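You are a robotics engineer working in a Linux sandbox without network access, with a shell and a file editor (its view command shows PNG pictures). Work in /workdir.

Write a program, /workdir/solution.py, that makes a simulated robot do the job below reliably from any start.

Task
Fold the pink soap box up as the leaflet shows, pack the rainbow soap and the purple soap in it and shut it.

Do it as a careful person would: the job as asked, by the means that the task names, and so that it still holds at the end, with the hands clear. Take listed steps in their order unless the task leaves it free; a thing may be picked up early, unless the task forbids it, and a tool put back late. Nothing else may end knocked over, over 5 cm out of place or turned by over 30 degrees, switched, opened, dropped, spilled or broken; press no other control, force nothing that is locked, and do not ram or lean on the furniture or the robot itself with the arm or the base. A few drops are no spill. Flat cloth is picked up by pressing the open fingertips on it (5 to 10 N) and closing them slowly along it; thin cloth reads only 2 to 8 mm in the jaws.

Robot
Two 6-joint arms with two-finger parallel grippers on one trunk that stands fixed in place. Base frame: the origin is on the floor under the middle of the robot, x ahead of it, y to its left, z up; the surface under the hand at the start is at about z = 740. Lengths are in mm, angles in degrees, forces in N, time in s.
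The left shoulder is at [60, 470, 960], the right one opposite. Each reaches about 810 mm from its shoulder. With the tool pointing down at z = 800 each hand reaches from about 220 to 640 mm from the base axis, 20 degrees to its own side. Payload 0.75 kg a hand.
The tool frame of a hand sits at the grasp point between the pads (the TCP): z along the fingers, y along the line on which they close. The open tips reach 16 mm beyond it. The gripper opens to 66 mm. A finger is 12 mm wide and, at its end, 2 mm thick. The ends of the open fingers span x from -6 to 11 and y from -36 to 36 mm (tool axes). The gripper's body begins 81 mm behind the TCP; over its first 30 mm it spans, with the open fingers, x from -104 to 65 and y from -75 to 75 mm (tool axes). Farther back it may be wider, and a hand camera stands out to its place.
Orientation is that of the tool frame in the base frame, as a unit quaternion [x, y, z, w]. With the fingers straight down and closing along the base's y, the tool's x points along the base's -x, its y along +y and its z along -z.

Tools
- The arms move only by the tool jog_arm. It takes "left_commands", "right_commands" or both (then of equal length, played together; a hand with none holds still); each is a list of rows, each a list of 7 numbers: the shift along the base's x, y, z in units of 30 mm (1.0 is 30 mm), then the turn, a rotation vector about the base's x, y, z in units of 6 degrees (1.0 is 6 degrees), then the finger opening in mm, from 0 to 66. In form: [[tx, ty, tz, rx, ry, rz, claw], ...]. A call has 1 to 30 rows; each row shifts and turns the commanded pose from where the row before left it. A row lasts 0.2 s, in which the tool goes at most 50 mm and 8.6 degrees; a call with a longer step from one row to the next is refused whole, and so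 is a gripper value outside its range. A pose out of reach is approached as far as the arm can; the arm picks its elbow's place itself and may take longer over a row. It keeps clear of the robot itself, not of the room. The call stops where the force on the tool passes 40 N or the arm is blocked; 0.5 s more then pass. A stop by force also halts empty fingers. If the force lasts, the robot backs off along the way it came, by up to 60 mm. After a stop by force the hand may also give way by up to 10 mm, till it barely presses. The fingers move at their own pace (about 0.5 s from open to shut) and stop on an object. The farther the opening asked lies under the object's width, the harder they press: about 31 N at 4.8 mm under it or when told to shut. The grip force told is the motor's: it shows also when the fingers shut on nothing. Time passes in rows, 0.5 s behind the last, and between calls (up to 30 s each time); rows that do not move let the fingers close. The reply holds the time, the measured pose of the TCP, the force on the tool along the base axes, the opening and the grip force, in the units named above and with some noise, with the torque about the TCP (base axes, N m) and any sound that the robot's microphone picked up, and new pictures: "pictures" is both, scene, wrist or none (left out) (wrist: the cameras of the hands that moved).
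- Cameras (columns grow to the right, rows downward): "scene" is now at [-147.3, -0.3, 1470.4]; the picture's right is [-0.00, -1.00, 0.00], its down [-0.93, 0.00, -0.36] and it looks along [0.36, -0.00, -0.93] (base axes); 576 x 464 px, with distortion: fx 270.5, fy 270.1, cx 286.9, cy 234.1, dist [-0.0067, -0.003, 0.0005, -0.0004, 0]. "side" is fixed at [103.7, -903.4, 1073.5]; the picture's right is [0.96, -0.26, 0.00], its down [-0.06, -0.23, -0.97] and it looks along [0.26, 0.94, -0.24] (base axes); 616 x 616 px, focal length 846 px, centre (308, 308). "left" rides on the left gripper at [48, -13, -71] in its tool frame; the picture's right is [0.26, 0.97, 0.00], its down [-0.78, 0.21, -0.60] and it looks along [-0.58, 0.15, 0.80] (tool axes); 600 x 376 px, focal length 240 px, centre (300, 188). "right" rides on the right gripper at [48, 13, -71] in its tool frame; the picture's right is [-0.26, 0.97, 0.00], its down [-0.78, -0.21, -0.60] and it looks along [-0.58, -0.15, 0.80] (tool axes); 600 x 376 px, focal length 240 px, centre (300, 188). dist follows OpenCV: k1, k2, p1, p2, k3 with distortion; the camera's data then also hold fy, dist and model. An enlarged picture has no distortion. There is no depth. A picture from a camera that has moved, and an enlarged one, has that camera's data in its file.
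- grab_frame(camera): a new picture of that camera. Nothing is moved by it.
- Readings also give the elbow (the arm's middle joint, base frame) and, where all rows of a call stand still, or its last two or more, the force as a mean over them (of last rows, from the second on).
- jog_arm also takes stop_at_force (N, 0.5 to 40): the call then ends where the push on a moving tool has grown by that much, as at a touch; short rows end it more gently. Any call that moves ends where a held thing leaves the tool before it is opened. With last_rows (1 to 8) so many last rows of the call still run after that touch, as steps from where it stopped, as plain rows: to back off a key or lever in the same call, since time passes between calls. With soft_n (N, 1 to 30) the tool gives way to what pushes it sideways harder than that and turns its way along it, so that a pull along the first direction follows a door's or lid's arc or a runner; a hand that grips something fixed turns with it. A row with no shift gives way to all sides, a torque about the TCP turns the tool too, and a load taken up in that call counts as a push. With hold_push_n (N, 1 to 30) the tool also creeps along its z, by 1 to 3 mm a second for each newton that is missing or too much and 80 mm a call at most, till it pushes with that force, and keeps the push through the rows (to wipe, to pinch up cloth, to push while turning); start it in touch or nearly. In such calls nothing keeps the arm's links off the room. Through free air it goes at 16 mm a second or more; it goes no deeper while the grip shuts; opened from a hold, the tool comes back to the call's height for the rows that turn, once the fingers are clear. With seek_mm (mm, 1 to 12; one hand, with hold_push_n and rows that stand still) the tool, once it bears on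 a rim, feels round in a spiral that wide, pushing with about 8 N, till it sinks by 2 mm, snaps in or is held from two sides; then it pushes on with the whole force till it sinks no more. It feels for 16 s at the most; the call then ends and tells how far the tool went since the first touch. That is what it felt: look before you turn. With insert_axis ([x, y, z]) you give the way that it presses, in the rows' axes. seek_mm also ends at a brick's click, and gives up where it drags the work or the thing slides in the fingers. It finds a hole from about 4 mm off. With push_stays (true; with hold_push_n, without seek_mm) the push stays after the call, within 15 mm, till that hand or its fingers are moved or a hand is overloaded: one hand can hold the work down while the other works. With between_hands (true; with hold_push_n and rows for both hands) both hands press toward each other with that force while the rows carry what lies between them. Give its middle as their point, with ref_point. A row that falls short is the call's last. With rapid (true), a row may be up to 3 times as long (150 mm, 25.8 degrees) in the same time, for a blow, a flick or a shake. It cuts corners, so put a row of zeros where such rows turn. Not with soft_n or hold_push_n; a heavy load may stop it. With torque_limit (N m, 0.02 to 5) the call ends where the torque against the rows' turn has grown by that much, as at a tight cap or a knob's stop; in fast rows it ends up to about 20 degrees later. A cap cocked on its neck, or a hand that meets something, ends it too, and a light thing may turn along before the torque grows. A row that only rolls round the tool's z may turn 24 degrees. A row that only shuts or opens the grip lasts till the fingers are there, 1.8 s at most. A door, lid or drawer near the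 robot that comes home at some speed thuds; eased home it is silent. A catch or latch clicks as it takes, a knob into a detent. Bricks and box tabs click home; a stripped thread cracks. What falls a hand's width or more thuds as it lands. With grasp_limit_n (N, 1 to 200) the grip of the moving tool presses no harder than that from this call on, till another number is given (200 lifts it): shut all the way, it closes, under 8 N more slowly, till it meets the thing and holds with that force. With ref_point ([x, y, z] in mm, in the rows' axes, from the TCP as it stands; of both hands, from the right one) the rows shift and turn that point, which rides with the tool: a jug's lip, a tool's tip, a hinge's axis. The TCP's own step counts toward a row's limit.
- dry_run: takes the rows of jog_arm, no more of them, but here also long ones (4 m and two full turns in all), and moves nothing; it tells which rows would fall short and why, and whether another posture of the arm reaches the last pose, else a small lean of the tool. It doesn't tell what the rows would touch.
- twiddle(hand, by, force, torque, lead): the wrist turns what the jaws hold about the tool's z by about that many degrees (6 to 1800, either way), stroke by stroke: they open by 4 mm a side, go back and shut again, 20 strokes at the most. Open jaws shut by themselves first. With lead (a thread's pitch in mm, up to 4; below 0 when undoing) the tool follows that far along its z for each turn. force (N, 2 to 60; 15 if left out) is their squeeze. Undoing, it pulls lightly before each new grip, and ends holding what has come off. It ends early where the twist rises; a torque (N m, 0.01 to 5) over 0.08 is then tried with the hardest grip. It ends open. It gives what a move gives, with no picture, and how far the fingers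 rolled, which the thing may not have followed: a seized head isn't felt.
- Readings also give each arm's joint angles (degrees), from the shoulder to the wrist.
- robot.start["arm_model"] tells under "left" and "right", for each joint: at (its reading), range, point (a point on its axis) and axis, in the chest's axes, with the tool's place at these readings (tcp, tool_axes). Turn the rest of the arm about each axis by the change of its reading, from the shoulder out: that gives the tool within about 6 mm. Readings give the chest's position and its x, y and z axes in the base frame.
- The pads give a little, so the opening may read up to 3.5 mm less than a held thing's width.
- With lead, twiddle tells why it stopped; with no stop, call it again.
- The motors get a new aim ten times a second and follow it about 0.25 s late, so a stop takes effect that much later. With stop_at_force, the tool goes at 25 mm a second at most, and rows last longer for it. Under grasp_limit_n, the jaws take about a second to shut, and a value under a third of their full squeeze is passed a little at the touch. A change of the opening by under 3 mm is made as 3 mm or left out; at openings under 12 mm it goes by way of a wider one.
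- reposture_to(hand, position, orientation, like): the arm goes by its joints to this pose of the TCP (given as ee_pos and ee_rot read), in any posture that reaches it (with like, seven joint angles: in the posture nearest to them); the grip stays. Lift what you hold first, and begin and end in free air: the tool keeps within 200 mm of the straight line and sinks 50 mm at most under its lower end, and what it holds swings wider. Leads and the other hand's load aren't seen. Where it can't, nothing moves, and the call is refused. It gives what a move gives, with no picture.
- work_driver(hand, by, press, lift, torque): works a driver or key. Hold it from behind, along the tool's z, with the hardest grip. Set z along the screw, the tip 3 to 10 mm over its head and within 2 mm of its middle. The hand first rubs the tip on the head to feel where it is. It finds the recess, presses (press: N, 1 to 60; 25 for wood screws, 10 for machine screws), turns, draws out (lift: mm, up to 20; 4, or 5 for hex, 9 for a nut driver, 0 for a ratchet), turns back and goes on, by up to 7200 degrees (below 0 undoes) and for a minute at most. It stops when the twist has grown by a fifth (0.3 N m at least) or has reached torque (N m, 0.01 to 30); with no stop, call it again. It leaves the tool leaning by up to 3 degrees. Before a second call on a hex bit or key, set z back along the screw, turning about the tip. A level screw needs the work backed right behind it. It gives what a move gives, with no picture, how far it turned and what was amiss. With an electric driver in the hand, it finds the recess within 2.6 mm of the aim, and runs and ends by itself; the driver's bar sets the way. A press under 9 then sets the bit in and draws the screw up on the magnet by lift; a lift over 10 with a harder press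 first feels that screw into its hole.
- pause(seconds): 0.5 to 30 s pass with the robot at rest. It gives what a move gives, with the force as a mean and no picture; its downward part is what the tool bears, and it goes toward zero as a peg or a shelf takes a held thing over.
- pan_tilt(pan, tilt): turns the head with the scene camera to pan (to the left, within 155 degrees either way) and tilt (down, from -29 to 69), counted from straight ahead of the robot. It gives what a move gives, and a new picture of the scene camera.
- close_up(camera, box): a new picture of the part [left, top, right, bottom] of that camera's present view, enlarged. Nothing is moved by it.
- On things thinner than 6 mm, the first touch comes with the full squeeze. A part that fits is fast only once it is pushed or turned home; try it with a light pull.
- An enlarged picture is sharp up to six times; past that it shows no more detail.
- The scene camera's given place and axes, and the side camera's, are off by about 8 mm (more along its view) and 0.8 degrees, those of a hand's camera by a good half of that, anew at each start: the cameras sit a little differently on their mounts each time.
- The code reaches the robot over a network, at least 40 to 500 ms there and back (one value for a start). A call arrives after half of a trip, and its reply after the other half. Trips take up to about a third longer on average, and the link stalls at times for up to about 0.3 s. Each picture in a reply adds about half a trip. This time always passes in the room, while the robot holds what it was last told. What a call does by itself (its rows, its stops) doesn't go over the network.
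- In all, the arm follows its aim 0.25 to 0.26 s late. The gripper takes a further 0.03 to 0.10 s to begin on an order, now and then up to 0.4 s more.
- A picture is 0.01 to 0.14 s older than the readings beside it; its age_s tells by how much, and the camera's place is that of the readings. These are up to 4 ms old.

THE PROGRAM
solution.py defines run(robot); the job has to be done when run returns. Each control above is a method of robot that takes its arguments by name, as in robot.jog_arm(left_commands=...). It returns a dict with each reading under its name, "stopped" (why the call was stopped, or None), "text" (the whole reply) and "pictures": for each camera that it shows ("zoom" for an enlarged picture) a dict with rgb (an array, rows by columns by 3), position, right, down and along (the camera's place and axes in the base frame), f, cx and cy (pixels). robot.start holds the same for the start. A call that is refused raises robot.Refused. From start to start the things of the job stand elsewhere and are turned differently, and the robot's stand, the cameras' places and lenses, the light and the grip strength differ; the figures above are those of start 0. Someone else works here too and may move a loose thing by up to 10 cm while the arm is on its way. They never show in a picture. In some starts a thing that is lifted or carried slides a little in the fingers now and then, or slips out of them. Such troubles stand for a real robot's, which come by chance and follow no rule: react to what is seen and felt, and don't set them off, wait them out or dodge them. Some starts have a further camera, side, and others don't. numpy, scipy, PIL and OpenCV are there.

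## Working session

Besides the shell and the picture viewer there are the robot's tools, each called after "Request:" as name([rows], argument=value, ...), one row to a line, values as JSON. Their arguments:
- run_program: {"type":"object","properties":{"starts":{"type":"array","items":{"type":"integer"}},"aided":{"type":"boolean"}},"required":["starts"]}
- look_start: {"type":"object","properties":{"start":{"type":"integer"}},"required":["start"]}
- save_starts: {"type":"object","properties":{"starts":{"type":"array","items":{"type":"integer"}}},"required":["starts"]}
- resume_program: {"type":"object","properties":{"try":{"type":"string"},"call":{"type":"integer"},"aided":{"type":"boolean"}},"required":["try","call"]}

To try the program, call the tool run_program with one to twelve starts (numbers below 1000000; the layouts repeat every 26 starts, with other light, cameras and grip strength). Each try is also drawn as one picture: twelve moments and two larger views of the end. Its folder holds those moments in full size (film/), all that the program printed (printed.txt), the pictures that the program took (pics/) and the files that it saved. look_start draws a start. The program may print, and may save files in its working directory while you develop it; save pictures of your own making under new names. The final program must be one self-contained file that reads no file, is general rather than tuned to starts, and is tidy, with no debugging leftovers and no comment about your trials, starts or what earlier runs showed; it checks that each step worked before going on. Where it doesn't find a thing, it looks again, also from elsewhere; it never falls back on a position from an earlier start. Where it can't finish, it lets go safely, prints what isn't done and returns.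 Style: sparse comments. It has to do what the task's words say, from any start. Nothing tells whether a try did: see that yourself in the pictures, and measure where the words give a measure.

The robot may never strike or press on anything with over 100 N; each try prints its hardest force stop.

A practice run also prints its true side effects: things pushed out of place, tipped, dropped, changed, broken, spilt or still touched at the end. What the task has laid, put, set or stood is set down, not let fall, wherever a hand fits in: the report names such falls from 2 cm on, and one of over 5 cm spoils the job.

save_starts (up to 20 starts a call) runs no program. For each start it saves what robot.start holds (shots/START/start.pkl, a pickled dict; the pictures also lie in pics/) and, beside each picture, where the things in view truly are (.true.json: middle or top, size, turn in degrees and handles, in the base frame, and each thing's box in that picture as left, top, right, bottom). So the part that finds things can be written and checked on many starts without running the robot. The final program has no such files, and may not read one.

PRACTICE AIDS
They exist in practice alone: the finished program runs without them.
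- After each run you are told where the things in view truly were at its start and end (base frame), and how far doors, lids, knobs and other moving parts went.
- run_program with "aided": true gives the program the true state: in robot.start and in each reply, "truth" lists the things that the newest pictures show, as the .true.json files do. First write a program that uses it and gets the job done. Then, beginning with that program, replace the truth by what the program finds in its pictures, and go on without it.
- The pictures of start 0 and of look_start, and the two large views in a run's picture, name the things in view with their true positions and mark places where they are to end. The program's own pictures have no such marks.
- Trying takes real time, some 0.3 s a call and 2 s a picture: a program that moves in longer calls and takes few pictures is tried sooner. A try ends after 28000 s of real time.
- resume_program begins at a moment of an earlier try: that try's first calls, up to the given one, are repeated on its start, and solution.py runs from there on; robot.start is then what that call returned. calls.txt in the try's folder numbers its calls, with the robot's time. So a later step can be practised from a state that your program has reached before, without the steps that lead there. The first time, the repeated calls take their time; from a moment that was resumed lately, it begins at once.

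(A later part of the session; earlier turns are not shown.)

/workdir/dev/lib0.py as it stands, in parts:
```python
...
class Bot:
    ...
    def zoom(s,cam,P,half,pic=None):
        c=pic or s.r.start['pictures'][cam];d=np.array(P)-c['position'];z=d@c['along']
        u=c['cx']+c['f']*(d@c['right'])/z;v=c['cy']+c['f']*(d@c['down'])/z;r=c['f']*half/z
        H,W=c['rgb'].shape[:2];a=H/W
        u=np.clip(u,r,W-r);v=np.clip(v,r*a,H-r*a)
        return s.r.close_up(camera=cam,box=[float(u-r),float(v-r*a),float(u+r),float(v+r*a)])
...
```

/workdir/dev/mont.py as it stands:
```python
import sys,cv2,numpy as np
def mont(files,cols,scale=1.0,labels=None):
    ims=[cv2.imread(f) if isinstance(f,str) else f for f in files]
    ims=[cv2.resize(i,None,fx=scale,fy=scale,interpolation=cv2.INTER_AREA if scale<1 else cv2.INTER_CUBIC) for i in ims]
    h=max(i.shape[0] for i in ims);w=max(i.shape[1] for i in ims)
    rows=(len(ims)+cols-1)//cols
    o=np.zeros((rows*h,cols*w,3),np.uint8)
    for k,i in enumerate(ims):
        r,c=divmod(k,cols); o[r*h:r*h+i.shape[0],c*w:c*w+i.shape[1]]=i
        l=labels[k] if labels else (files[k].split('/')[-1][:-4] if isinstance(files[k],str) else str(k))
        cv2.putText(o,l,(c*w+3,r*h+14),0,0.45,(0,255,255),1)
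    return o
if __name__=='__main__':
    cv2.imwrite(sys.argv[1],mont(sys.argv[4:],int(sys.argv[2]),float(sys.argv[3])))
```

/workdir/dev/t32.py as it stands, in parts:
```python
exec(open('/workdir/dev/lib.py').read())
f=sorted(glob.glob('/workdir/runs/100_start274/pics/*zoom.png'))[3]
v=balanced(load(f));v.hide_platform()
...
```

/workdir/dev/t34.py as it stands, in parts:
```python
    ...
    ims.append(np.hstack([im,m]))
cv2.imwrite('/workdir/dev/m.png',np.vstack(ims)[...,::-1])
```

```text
truly, parts that move: pink soap box lid flap turns from 90 (shut) to 0 (open) degrees: 0 at the start, 0 to 110.4 on the way, 82.2 at the end; pink soap box lid turns from 90 (shut) to 0 (open) degrees: -0 at the start, -0.2 to 97 on the way, 97 at the end; pink soap box left lid wing turns from 90 (shut) to 0 (open) degrees: 0 at the start, 0 to 172 on the way, 97.6 at the end; pink soap box back wall turns from 90 (shut) to 0 (open) degrees: -0 at the start, -0.2 to 91 on the way, 87 at the end; pink soap box front wall turns from 90 (shut) to 0 (open) degrees: -0 at the start, -0.1 to 91 on the way, 89.2 at the end; pink soap box right side turns from 90 (shut) to 0 (open) degrees: 0 at the start, 0 to 139.5 on the way, 89.9 at the end; pink soap box right back ear turns from 90 (shut) to 0 (open) degrees: 0 at the start, -11.3 to 143.9 on the way, 89.2 at the end; pink soap box wall top turns from 90 (shut) to 0 (open) degrees: -0 at the start, -0 to 105.2 on the way, 82.2 at the end

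start 404: the program ran to its end; ended at 1139 s after 515 calls; force stops 0; side effects: none; picture: runs/110_start404/film.png
truly, at the start (base frame, mm): pink soap box middle [398.0, 52.0, 741.0], turned -71.0 degrees; rainbow soap middle [341.0, -308.0, 758.0], turned -55.0 degrees; pink soap box inside top [400.0, 52.0, 743.0], turned -71.0 degrees; purple soap middle [423.0, -259.0, 758.0], turned -62.0 degrees; soap board middle [382.0, -284.0, 743.0], turned -59.0 degrees; pink soap box front wall middle [332.0, 29.0, 741.0], turned to -0.0 degrees (shut 90.0, open 0.0); pink soap box wall top middle [312.0, 22.0, 741.0], turned to -0.0 degrees (shut 90.0, open 0.0); pink soap box inner wall middle [292.0, 15.0, 741.0], turned to -0.0 degrees (shut 90.0, open 0.0); pink soap box left front ear middle [297.0, 127.0, 741.0], turned to 0.0 degrees (shut 90.0, open 0.0); pink soap box left side middle [364.0, 151.0, 741.0], turned to 0.0 degrees (shut 90.0, open 0.0); pink soap box right front ear middle [366.0, -70.0, 741.0], turned to 0.0 degrees (shut 90.0, open 0.0); pink soap box back wall middle [464.0, 75.0, 741.0], turned to -0.0 degrees (shut 90.0, open 0.0); pink soap box right side middle [432.0, -47.0, 741.0], turned to 0.0 degrees (shut 90.0, open 0.0); pink soap box left back ear middle [429.0, 173.0, 741.0], turned to 0.0 degrees (shut 90.0, open 0.0); pink soap box right back ear middle [497.0, -24.0, 741.0], turned to 0.0 degrees (shut 90.0, open 0.0); pink soap box lid middle [525.0, 96.0, 741.0], turned to -0.0 degrees (shut 90.0, open 0.0)
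truly, at the end (base frame, mm): pink soap box middle [377.0, 45.0, 741.0], turned -8.0 degrees; rainbow soap middle [345.0, 50.0, 755.0], turned -98.0 degrees; pink soap box inside top [377.0, 47.0, 743.0], turned -8.0 degrees; purple soap middle [413.0, 45.0, 755.0], turned -98.0 degrees; soap board middle [382.0, -284.0, 743.0], turned -59.0 degrees; pink soap box back wall middle [384.0, 97.0, 760.0], turned to 86.3 degrees (shut 90.0, open 0.0); pink soap box left back ear middle [318.0, 102.0, 759.0], turned to 89.3 degrees (shut 90.0, open 0.0); pink soap box right back ear middle [448.0, 84.0, 759.0], turned to 89.3 degrees (shut 90.0, open 0.0)
truly, parts that move: pink soap box front wall turns from 90 (shut) to 0 (open) degrees: -0 at the start, -0.1 to 90.7 on the way, 89.3 at the end; pink soap box wall top turns from 90 (shut) to 0 (open) degrees: -0 at the start, -0 to 107 on the way, 83.3 at the end; pink soap box inner wall turns from 90 (shut) to 0 (open) degrees: -0 at the start, -0 to 108.9 on the way, 96.6 at the end; pink soap box left front ear turns from 90 (shut) to 0 (open) degrees: 0 at the start, -6.2 to 143.4 on the way, 89.4 at the end; pink soap box left side turns from 90 (shut) to 0 (open) degrees: 0 at the start, -0.2 to 137.2 on the way, 89.7 at the end; pink soap box right front ear turns from 90 (shut) to 0 (open) degrees: 0 at the start, -9.9 to 143 on the way, 89.4 at the end; pink soap box back wall turns from 90 (shut) to 0 (open) degrees: -0 at the start, -0.2 to 91 on the way, 86.3 at the end; pink soap box right side turns from 90 (shut) to 0 (open) degrees: 0 at the start, 0 to 138.9 on the way, 89.7 at the end

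start 407: the program ran to its end; ended at 1207 s after 518 calls; force stops 0; side effects: none; picture: runs/110_start407/film.png
truly, at the start (base frame, mm): pink soap box middle [382.0, 97.0, 741.0], turned -96.0 degrees; rainbow soap middle [320.0, -131.0, 758.0], turned -130.0 degrees; pink soap box inside top [384.0, 97.0, 743.0], turned -96.0 degrees; purple soap middle [389.0, -198.0, 758.0], turned -137.0 degrees; soap board middle [354.0, -165.0, 743.0], turned -134.0 degrees; pink soap box front wall middle [313.0, 105.0, 741.0], turned to -0.0 degrees (shut 90.0, open 0.0); pink soap box left front ear middle [324.0, 209.0, 741.0], turned to 0.0 degrees (shut 90.0, open 0.0); pink soap box wall top middle [292.0, 107.0, 741.0], turned to -0.0 degrees (shut 90.0, open 0.0); pink soap box inner wall middle [271.0, 110.0, 741.0], turned to -0.0 degrees (shut 90.0, open 0.0); pink soap box left side middle [394.0, 201.0, 741.0], turned to 0.0 degrees (shut 90.0, open 0.0); pink soap box left back ear middle [463.0, 193.0, 741.0], turned to 0.0 degrees (shut 90.0, open 0.0); pink soap box back wall middle [452.0, 89.0, 741.0], turned to -0.0 degrees (shut 90.0, open 0.0); pink soap box right front ear middle [301.0, 1.0, 741.0], turned to 0.0 degrees (shut 90.0, open 0.0); pink soap box right side middle [371.0, -7.0, 741.0], turned to 0.0 degrees (shut 90.0, open 0.0); pink soap box right back ear middle [439.0, -14.0, 741.0], turned to 0.0 degrees (shut 90.0, open 0.0); pink soap box lid middle [516.0, 82.0, 741.0], turned to -0.0 degrees (shut 90.0, open 0.0)
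truly, at the end (base frame, mm): pink soap box middle [385.0, 45.0, 741.0], turned -2.0 degrees; rainbow soap middle [348.0, 46.0, 755.0], turned 88.0 degrees; pink soap box inside top [385.0, 46.0, 743.0], turned -2.0 degrees; purple soap middle [415.0, 44.0, 755.0], turned 88.0 degrees; soap board middle [355.0, -165.0, 743.0], turned -134.0 degrees; pink soap box back wall middle [387.0, 97.0, 760.0], turned to 86.4 degrees (shut 90.0, open 0.0); pink soap box left back ear middle [321.0, 96.0, 759.0], turned to 90.1 degrees (shut 90.0, open 0.0); pink soap box right back ear middle [453.0, 90.0, 759.0], turned to 90.1 degrees (shut 90.0, open 0.0)
truly, parts that move: pink soap box front wall turns from 90 (shut) to 0 (open) degrees: -0 at the start, -0 to 91.9 on the way, 89.1 at the end; pink soap box left front ear turns from 90 (shut) to 0 (open) degrees: 0 at the start, -12.9 to 144.3 on the way, 89.4 at the end; pink soap box wall top turns from 90 (shut) to 0 (open) degrees: -0 at the start, -0 to 117.8 on the way, 85.1 at the end; pink soap box inner wall turns from 90 (shut) to 0 (open) degrees: -0 at the start, -0 to 106.2 on the way, 93.7 at the end; pink soap box left side turns from 90 (shut) to 0 (open) degrees: 0 at the start, 0 to 140.3 on the way, 90 at the end; pink soap box left back ear turns from 90 (shut) to 0 (open) degrees: 0 at the start, -12.9 to 141.1 on the way, 90.1 at the end; pink soap box back wall turns from 90 (shut) to 0 (open) degrees: -0 at the start, -0.2 to 91 on the way, 86.4 at the end; pink soap box right front ear turns from 90 (shut) to 0 (open) degrees: 0 at the start, -13.4 to 141.6 on the way, 89.4 at the end

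start 408: the program ran to its end; ended at 1340 s after 518 calls; force stops 0; side effects: none; picture: runs/110_start408/film.png
truly, at the start (base frame, mm): pink soap box middle [274.0, 105.0, 741.0], turned -79.0 degrees; rainbow soap middle [395.0, -175.0, 758.0], turned 19.0 degrees; pink soap box inside top [275.0, 105.0, 743.0], turned -79.0 degrees; purple soap middle [371.0, -82.0, 758.0], turned 12.0 degrees; soap board middle [383.0, -129.0, 743.0], turned 15.0 degrees; pink soap box back wall middle [342.0, 118.0, 741.0], turned to -0.0 degrees (shut 90.0, open 0.0); pink soap box lid middle [405.0, 131.0, 741.0], turned to -0.0 degrees (shut 90.0, open 0.0); pink soap box right back ear middle [361.0, 16.0, 741.0], turned to 0.0 degrees (shut 90.0, open 0.0); pink soap box right lid wing middle [426.0, 38.0, 741.0], turned to 0.0 degrees (shut 90.0, open 0.0); pink soap box right side middle [294.0, 2.0, 741.0], turned to 0.0 degrees (shut 90.0, open 0.0); pink soap box left back ear middle [321.0, 220.0, 741.0], turned to 0.0 degrees (shut 90.0, open 0.0); pink soap box left lid wing middle [389.0, 224.0, 741.0], turned to 0.0 degrees (shut 90.0, open 0.0); pink soap box lid flap middle [464.0, 142.0, 741.0], turned to 0.0 degrees (shut 90.0, open 0.0); pink soap box front wall middle [205.0, 91.0, 741.0], turned to -0.0 degrees (shut 90.0, open 0.0); pink soap box left side middle [253.0, 207.0, 741.0], turned to 0.0 degrees (shut 90.0, open 0.0); pink soap box wall top middle [184.0, 87.0, 741.0], turned to -0.0 degrees (shut 90.0, open 0.0)
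truly, at the end (base frame, mm): pink soap box middle [340.0, 92.0, 741.0], turned -1.0 degrees; rainbow soap middle [304.0, 96.0, 755.0], turned -93.0 degrees; pink soap box inside top [340.0, 94.0, 743.0], turned -1.0 degrees; purple soap middle [375.0, 86.0, 755.0], turned 89.0 degrees; pink soap box back wall middle [342.0, 145.0, 760.0], turned to 86.3 degrees (shut 90.0, open 0.0); pink soap box right back ear middle [407.0, 139.0, 759.0], turned to 89.2 degrees (shut 90.0, open 0.0); pink soap box left back ear middle [276.0, 142.0, 759.0], turned to 89.2 degrees (shut 90.0, open 0.0); soap board middle [383.0, -129.0, 743.0], turned 15.0 degrees; pink soap box lid middle [341.0, 100.0, 775.0], turned to 97.2 degrees (shut 90.0, open 0.0); pink soap box right lid wing middle [421.0, 96.0, 762.0], turned to 95.3 degrees (shut 90.0, open 0.0); pink soap box right side middle [427.0, 90.0, 760.0], turned to 89.9 degrees (shut 90.0, open 0.0); pink soap box left lid wing middle [260.0, 100.0, 762.0], turned to 97.4 degrees (shut 90.0, open 0.0); pink soap box left side middle [254.0, 94.0, 760.0], turned to 89.9 degrees (shut 90.0, open 0.0)
truly, parts that move: pink soap box back wall turns from 90 (shut) to 0 (open) degrees: -0 at the start, -0.1 to 91 on the way, 86.3 at the end; pink soap box lid turns from 90 (shut) to 0 (open) degrees: -0 at the start, -0.1 to 97.2 on the way, 97.2 at the end; pink soap box right back ear turns from 90 (shut) to 0 (open) degrees: 0 at the start, -9.5 to 144.2 on the way, 89.2 at the end; pink soap box right lid wing turns from 90 (shut) to 0 (open) degrees: 0 at the start, -0.1 to 169.7 on the way, 95.3 at the end; pink soap box right side turns from 90 (shut) to 0 (open) degrees: 0 at the start, 0 to 138.7 on the way, 89.9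 at the end; pink soap box left back ear turns from 90 (shut) to 0 (open) degrees: 0 at the start, -11.4 to 142.4 on the way, 89.2 at the end; pink soap box left lid wing turns from 90 (shut) to 0 (open) degrees: 0 at the start, -0.3 to 172 on the way, 97.4 at the end; pink soap box lid flap turns from 90 (shut) to 0 (open) degrees: 0 at the start, 0 to 115 on the way, 81.9 at the end

start 411: the program ran to its end; ended at 1172 s after 536 calls; force stops 0; side effects: none; picture: runs/110_start411/film.png
truly, at the start (base frame, mm): pink soap box middle [389.0, 66.0, 741.0], turned -114.0 degrees; rainbow soap middle [428.0, -242.0, 758.0], turned -8.0 degrees; pink soap box inside top [390.0, 65.0, 743.0], turned -114.0 degrees; purple soap middle [447.0, -148.0, 758.0], turned -15.0 degrees; pink soap box inner wall middle [286.0, 111.0, 741.0], turned to -0.0 degrees (shut 90.0, open 0.0); pink soap box wall top middle [305.0, 103.0, 741.0], turned to -0.0 degrees (shut 90.0, open 0.0); pink soap box front wall middle [325.0, 94.0, 741.0], turned to -0.0 degrees (shut 90.0, open 0.0); pink soap box right front ear middle [282.0, -1.0, 741.0], turned to 0.0 degrees (shut 90.0, open 0.0); pink soap box right side middle [346.0, -30.0, 741.0], turned to 0.0 degrees (shut 90.0, open 0.0); pink soap box left front ear middle [367.0, 190.0, 741.0], turned to 0.0 degrees (shut 90.0, open 0.0); soap board middle [437.0, -195.0, 743.0], turned -12.0 degrees; pink soap box left side middle [431.0, 161.0, 741.0], turned to 0.0 degrees (shut 90.0, open 0.0); pink soap box back wall middle [452.0, 37.0, 741.0], turned to -0.0 degrees (shut 90.0, open 0.0); pink soap box right back ear middle [409.0, -58.0, 741.0], turned to 0.0 degrees (shut 90.0, open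 0.0); pink soap box right lid wing middle [475.0, -77.0, 741.0], turned to 0.0 degrees (shut 90.0, open 0.0); pink soap box left back ear middle [494.0, 133.0, 741.0], turned to 0.0 degrees (shut 90.0, open 0.0)
truly, at the end (base frame, mm): pink soap box middle [380.0, 46.0, 741.0], turned -6.0 degrees; rainbow soap middle [345.0, 49.0, 755.0], turned -96.0 degrees; pink soap box inside top [380.0, 48.0, 743.0], turned -6.0 degrees; purple soap middle [416.0, 37.0, 755.0], turned 84.0 degrees; soap board middle [437.0, -195.0, 743.0], turned -12.0 degrees; pink soap box back wall middle [386.0, 98.0, 760.0], turned to 90.0 degrees (shut 90.0, open 0.0); pink soap box left back ear middle [320.0, 102.0, 759.0], turned to 89.5 degrees (shut 90.0, open 0.0); pink soap box right back ear middle [451.0, 87.0, 759.0], turned to 89.5 degrees (shut 90.0, open 0.0)
truly, parts that move: pink soap box inner wall turns from 90 (shut) to 0 (open) degrees: -0 at the start, -0 to 108.5 on the way, 98.3 at the end; pink soap box wall top turns from 90 (shut) to 0 (open) degrees: -0 at the start, -0.2 to 108.1 on the way, 80.5 at the end; pink soap box front wall turns from 90 (shut) to 0 (open) degrees: -0 at the start, -0.1 to 91.7 on the way, 89.2 at the end; pink soap box right front ear turns from 90 (shut) to 0 (open) degrees: 0 at the start, -8.9 to 142.4 on the way, 89.4 at the end; pink soap box right side turns from 90 (shut) to 0 (open) degrees: 0 at the start, 0 to 138.4 on the way, 89.5 at the end; pink soap box left front ear turns from 90 (shut) to 0 (open) degrees: 0 at the start, -12 to 142.4 on the way, 89.4 at the end; pink soap box left side turns from 90 (shut) to 0 (open) degrees: 0 at the start, -0.1 to 139.9 on the way, 89.5 at the end; pink soap box back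 wall turns from 90 (shut) to 0 (open) degrees: -0 at the start, -0.1 to 90.7 on the way, 90 at the end

start 413: the program ran to its end; ended at 1150 s after 527 calls; force stops 0; side effects: none; picture: runs/110_start413/film.png
truly, at the start (base frame, mm): pink soap box middle [348.0, 167.0, 741.0], turned 152.0 degrees; rainbow soap middle [318.0, -181.0, 758.0], turned -90.0 degrees; pink soap box inside top [348.0, 166.0, 743.0], turned 152.0 degrees; purple soap middle [414.0, -188.0, 758.0], turned -97.0 degrees; pink soap box back wall middle [316.0, 105.0, 741.0], turned to -0.0 degrees (shut 90.0, open 0.0); pink soap box lid middle [286.0, 48.0, 741.0], turned to -0.0 degrees (shut 90.0, open 0.0); pink soap box left back ear middle [408.0, 57.0, 741.0], turned to 0.0 degrees (shut 90.0, open 0.0); pink soap box left lid wing middle [368.0, 2.0, 741.0], turned to 0.0 degrees (shut 90.0, open 0.0); pink soap box left side middle [441.0, 118.0, 741.0], turned to 0.0 degrees (shut 90.0, open 0.0); pink soap box right back ear middle [224.0, 155.0, 741.0], turned to 0.0 degrees (shut 90.0, open 0.0); pink soap box lid flap middle [258.0, -5.0, 741.0], turned to 0.0 degrees (shut 90.0, open 0.0); pink soap box right lid wing middle [201.0, 91.0, 741.0], turned to 0.0 degrees (shut 90.0, open 0.0); pink soap box front wall middle [381.0, 229.0, 741.0], turned to -0.0 degrees (shut 90.0, open 0.0); pink soap box right side middle [256.0, 216.0, 741.0], turned to 0.0 degrees (shut 90.0, open 0.0); pink soap box left front ear middle [474.0, 180.0, 741.0], turned to 0.0 degrees (shut 90.0, open 0.0); pink soap box wall top middle [391.0, 248.0, 741.0], turned to -0.0 degrees (shut 90.0, open 0.0)
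truly, at the end (base frame, mm): pink soap box middle [387.0, 53.0, 741.0], turned 0.0 degrees; rainbow soap middle [348.0, 55.0, 755.0], turned -91.0 degrees; pink soap box inside top [387.0, 55.0, 743.0], turned 0.0 degrees; purple soap middle [419.0, 56.0, 755.0], turned -91.0 degrees; soap board middle [366.0, -184.0, 743.0], turned -94.0 degrees; pink soap box back wall middle [387.0, 106.0, 760.0], turned to 86.2 degrees (shut 90.0, open 0.0); pink soap box left back ear middle [321.0, 102.0, 759.0], turned to 89.2 degrees (shut 90.0, open 0.0); pink soap box right back ear middle [453.0, 101.0, 759.0], turned to 89.2 degrees (shut 90.0, open 0.0)
truly, parts that move: pink soap box back wall turns from 90 (shut) to 0 (open) degrees: -0 at the start, -0.1 to 90.8 on the way, 86.2 at the end; pink soap box lid turns from 90 (shut) to 0 (open) degrees: -0 at the start, -0.3 to 96.8 on the way, 96.8 at the end; pink soap box left back ear turns from 90 (shut) to 0 (open) degrees: 0 at the start, -6.4 to 141.9 on the way, 89.2 at the end; pink soap box left lid wing turns from 90 (shut) to 0 (open) degrees: 0 at the start, -0.1 to 172 on the way, 95.2 at the end; pink soap box left side turns from 90 (shut) to 0 (open) degrees: 0 at the start, -0.1 to 137.2 on the way, 90 at the end; pink soap box right back ear turns from 90 (shut) to 0 (open) degrees: 0 at the start, -15.5 to 141.6 on the way, 89.2 at the end; pink soap box lid flap turns from 90 (shut) to 0 (open) degrees: 0 at the start, 0 to 109.2 on the way, 82.2 at the end; pink soap box right lid wing turns from 90 (shut) to 0 (open) degrees: 0 at the start, 0 to 172 on the way, 95.3 at the end
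```

```bash
cd /workdir && cmp solution.py dev/solution_v11.py && cmp solution.py runs/110_start413/solution.py && echo "same file"; for d in runs/110_start*; do echo $d "[$(cat $d/printed.txt | tr '\n' ' ')]" right/left pics after soaps: $(ls $d/pics/*zoom.png | wc -l) $(grep -ci "left the tool\|slip" $d/calls.txt); done; grep -n "#" solution.py | cut -c1-150; grep -n "open(\|pickle\|truth\|imwrite\|print(" solution.py
python3 - <<'EOF'
import cv2,glob,numpy as np,json
ims=[]
for d in sorted(glob.glob('runs/110_start*')):
    f=sorted(glob.glob(d+'/pics/*zoom.png'))[-1];im=cv2.imread(f);h,w=im.shape[:2]
    m=(im[...,2].astype(int)-im[...,1]>45)&(im[...,0].astype(int)>im[...,1]);m[:int(h*.38)]=0
    ys,xs=np.nonzero(m);cx,cy=int(np.median(xs)),int(np.median(ys))
    c=cv2.resize(im[cy-70:cy+70,cx-70:cx+70],(336,336),interpolation=cv2.INTER_CUBIC)
    cv2.putText(c,d[-3:],(4,20),0,.7,(0,255,255),2);ims.append(c)
cv2.imwrite('dev/m.png',np.vstack([np.hstack(ims[i:i+4]) for i in (0,4,8)]))
EOF
```

```text
same file
runs/110_start391 [] right/left pics after soaps: 8 0
runs/110_start392 [] right/left pics after soaps: 3 0
runs/110_start394 [] right/left pics after soaps: 5 0
runs/110_start396 [] right/left pics after soaps: 5 0
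runs/110_start398 [] right/left pics after soaps: 3 0
runs/110_start400 [] right/left pics after soaps: 3 0
runs/110_start402 [] right/left pics after soaps: 5 0
runs/110_start404 [] right/left pics after soaps: 6 0
runs/110_start407 [] right/left pics after soaps: 5 0
runs/110_start408 [] right/left pics after soaps: 5 0
runs/110_start411 [] right/left pics after soaps: 5 0
runs/110_start413 [] right/left pics after soaps: 7 0
16:PLATFORM = 172, 830  # x and z of the front edge of the robot's platform
19:TIP = np.array([2.7, 0.0, 16.0])  # middle between the finger ends, tool frame
20:HOLD_READING = 31  # force read on the hand that holds the box down
156:    # joint zeros, link lag, link sag (degrees), camera shift (mm), camera turn (degrees)
175:        self.trim = np.zeros(18)  # offset of the command, friction band, local rest
345:            # Joints that turn back are first taken across their dead band.
501:# The blank in its own frame: x along the box, y toward the lid, origin under the middle of the floor.
641:        least = np.interp(self.rgb[..., 0], (225, 250), (0.15, 0.06))  # overexposed card is paler
871:            gain = np.clip(shared, 0.45, 1.2)  # glare pales the print
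1008:        self.states = states  # what a failure may leave
1063:        # The robot keeps its commanded pose off the platform, and that lies about 1 mm a newton beyond the real one.
1236:# Front wall: way of one finger (outward, up, lean) that bends its top over, and of both fingers that roll it in.
1242:# Lid flap: outer finger, inner finger, force.
1245:# Lid: back wall's angle, lid's angle, how far below its edge the leading finger bears, the hand's lean.
1250:# Tucking: way (y, z) of the fingers whose flank takes the flap's edge along, and their force.
1296:ASIDE = Pose((-50, 0, 0))  # brings the end of the box out from behind the fingers
1313:    # Looking
1372:    # Holding and moving the box
1410:        # The fingers creep on the card, so a turn is made in short legs.
1441:    # Folding
1749:    # Packing and shutting
1959:    # The whole
846:def soap_print(name, cell):
863:        template, results = soap_print(name, cell), []
2020:        print(f"Stopped: {trouble}. Not done: {', '.join(left)}.")
```

View /workdir/dev/m.png

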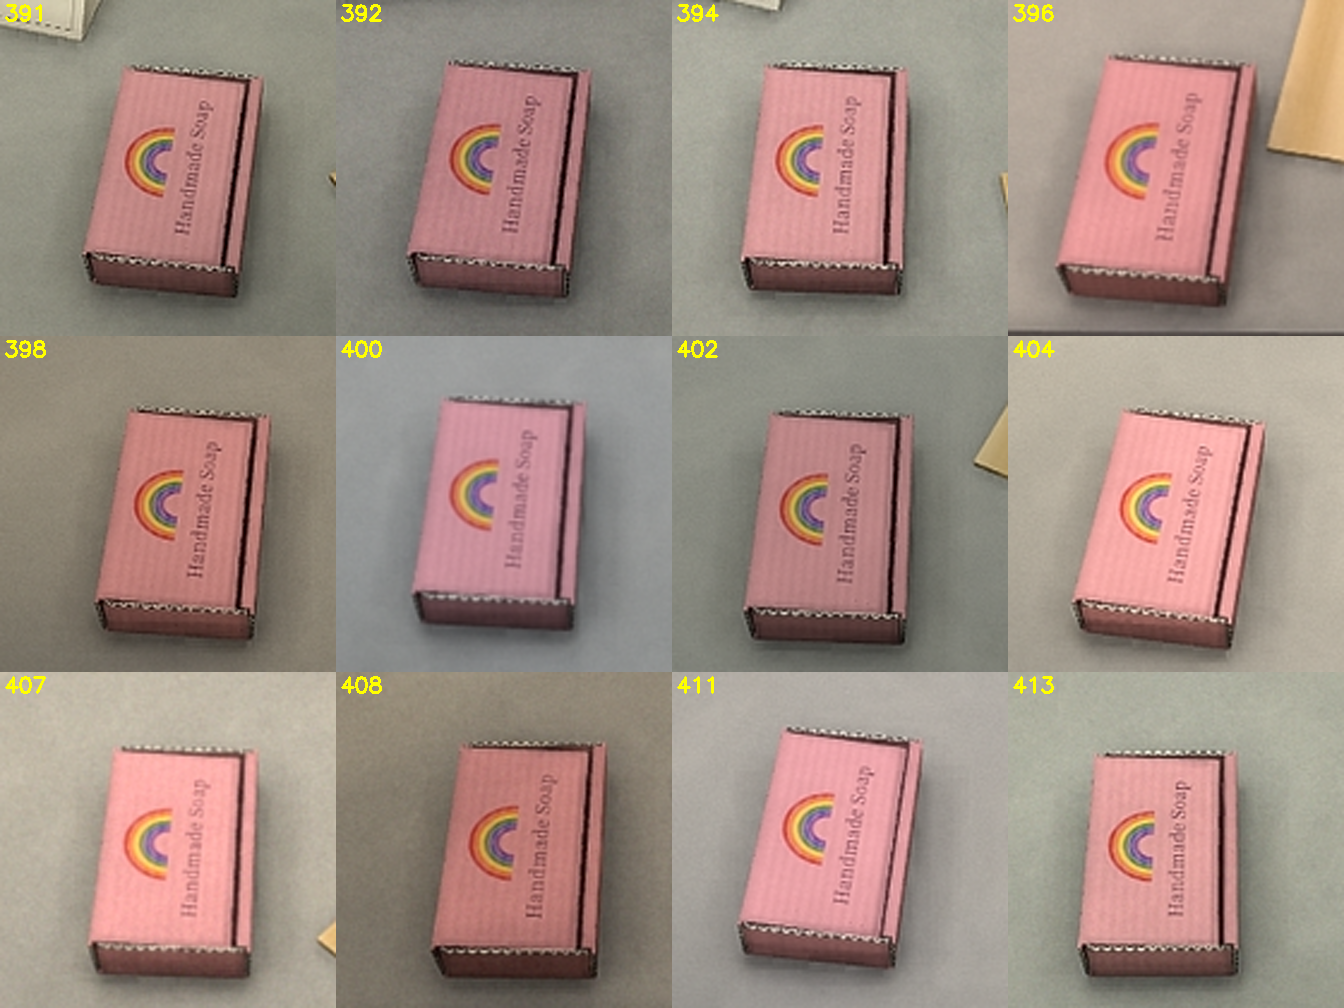

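```bash
cd /workdir && for d in runs/110_start*; do echo ${d: -3} surveys at calls: $(grep close_up $d/calls.txt | cut -d' ' -f1 | tr '\n' ' ') of $(tail -1 $d/calls.txt | cut -d' ' -f1); done; python3 dev/mont.py dev/m.png 4 0.5 $(for d in runs/110_start*; do ls $d/pics/*zoom.png | tail -2 | head -1; done)
```

```text
391 surveys at calls: 4 40 49 60 71 80 91 541 of 541
392 surveys at calls: 4 38 474 of 474
394 surveys at calls: 4 44 55 439 489 of 489
396 surveys at calls: 4 42 51 471 523 of 523
398 surveys at calls: 4 38 485 of 485
400 surveys at calls: 4 40 509 of 509
402 surveys at calls: 4 45 54 65 526 of 526
404 surveys at calls: 4 46 55 66 77 515 of 515
407 surveys at calls: 4 42 53 64 518 of 518
408 surveys at calls: 4 38 49 60 518 of 518
411 surveys at calls: 4 42 53 64 536 of 536
413 surveys at calls: 4 40 51 62 73 82 527 of 527
```

View /workdir/dev/m.png

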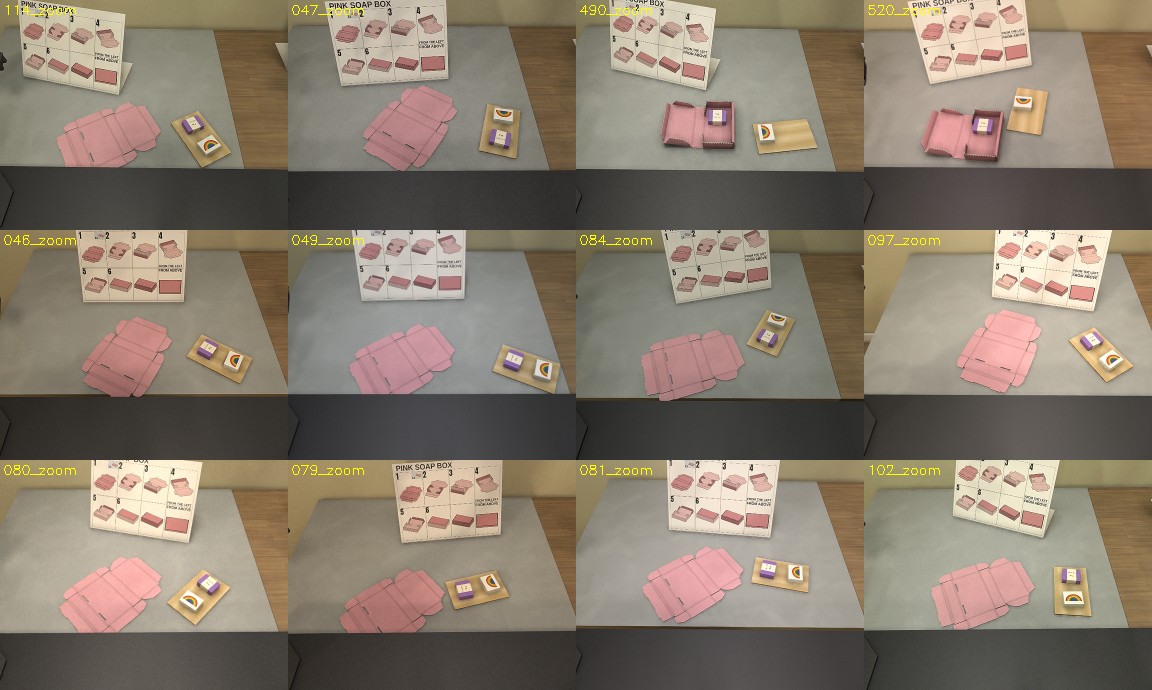

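```bash
cd /workdir && sed -n 418,440p runs/110_start394/calls.txt | tr '\n' ';'; echo; sed -n 450,472p runs/110_start396/calls.txt | tr '\n' ';'; echo; python3 dev/mont.py dev/m.png 4 0.55 $(ls runs/110_start394/pics/*.png | awk -F/ '$4<"491"' | tail -6 | grep -v scene) $(ls runs/110_start394/pics/*.png | awk -F/ '$4>"491"' | head -3) $(ls runs/110_start396/pics/*.png | awk -F/ '$4<"521"' | tail -6| grep -v scene) $(ls runs/110_start396/pics/*.png | awk -F/ '$4>"521"' | head -3)
```

```text
418 1120.6 s jog_arm;419 1124.2 s jog_arm;420 1126.4 s jog_arm;421 1130.9 s jog_arm;422 1131.4 s grab_frame;423 1134.2 s jog_arm;424 1135.8 s jog_arm;425 1139.3 s jog_arm;426 1139.8 s grab_frame;427 1141.6 s jog_arm;428 1142.1 s grab_frame;429 1148.2 s jog_arm;430 1148.7 s grab_frame;431 1151.0 s jog_arm;432 1154.6 s jog_arm;433 1156.8 s jog_arm;434 1159.1 s jog_arm;435 1160.7 s jog_arm;436 1164.3 s jog_arm;437 1167.3 s jog_arm;438 1168.8 s pan_tilt;439 1169.7 s close_up;440 1182.0 s jog_arm;
450 1057.8 s jog_arm;451 1059.8 s jog_arm;452 1060.0 s grab_frame;453 1062.5 s jog_arm;454 1064.0 s jog_arm;455 1067.0 s jog_arm;456 1067.2 s grab_frame;457 1072.8 s jog_arm;458 1073.0 s grab_frame;459 1078.0 s jog_arm;460 1084.8 s jog_arm;461 1087.3 s jog_arm;462 1087.5 s grab_frame;463 1089.6 s jog_arm;464 1092.4 s jog_arm;465 1094.3 s jog_arm;466 1096.4 s jog_arm;467 1097.8 s jog_arm;468 1101.3 s jog_arm;469 1105.4 s jog_arm;470 1106.5 s pan_tilt;471 1106.8 s close_up;472 1118.4 s jog_arm;
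```

View /workdir/dev/m.png

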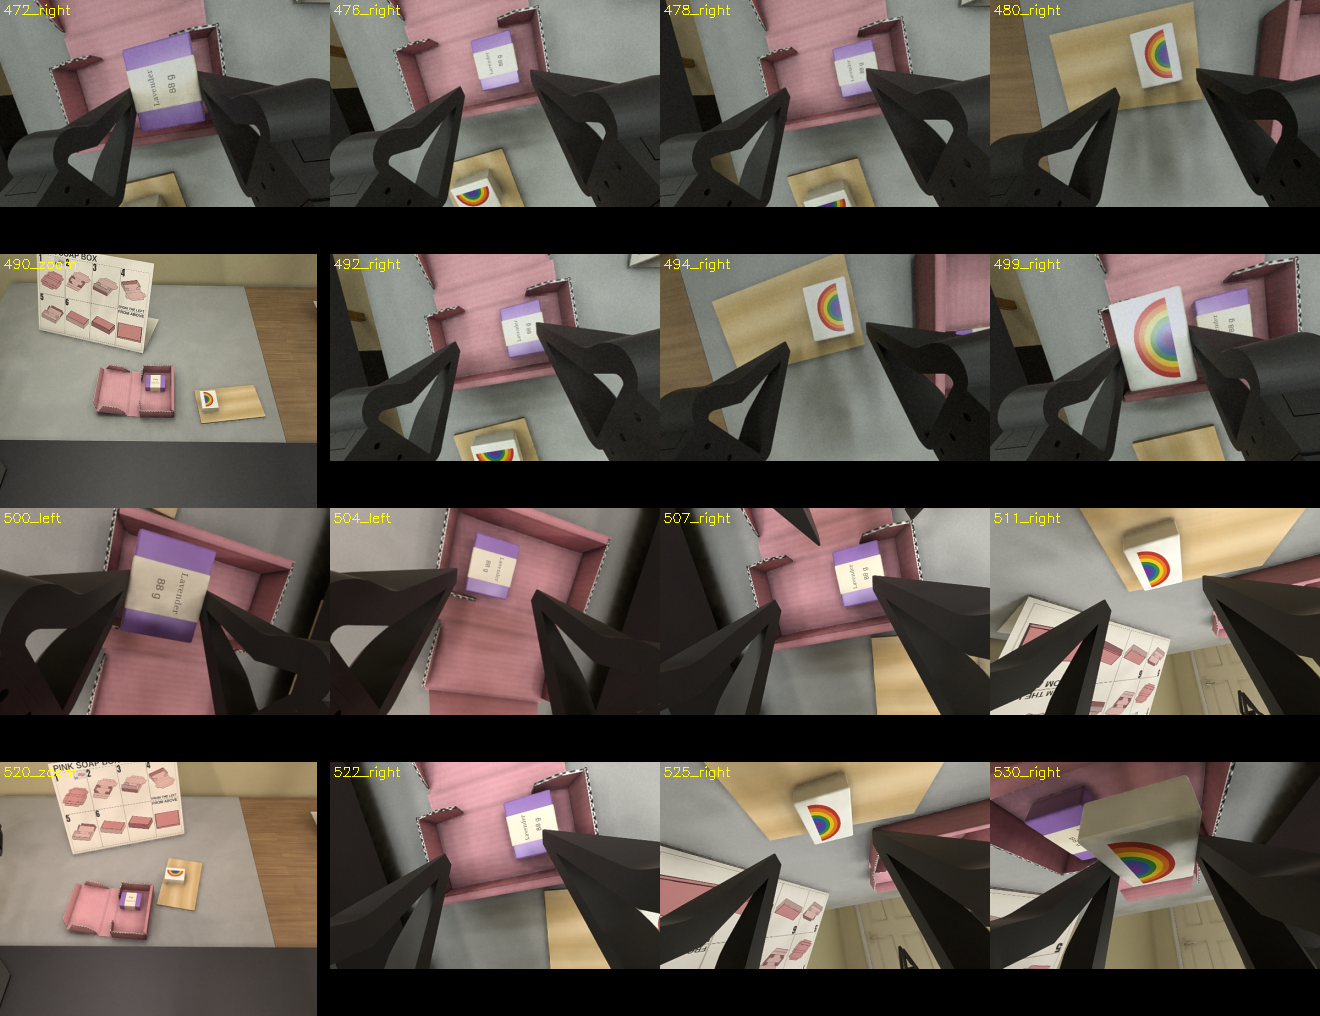

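```bash
cd /workdir && cmp solution.py dev/solution_v11.py && echo identical && python3 -m py_compile solution.py && echo compiles && wc -l solution.py && grep -nE "open\(|np\.load|pickle|imwrite|truth|\.save\(" solution.py | head
```

```text
identical
compiles
2023 solution.py
```

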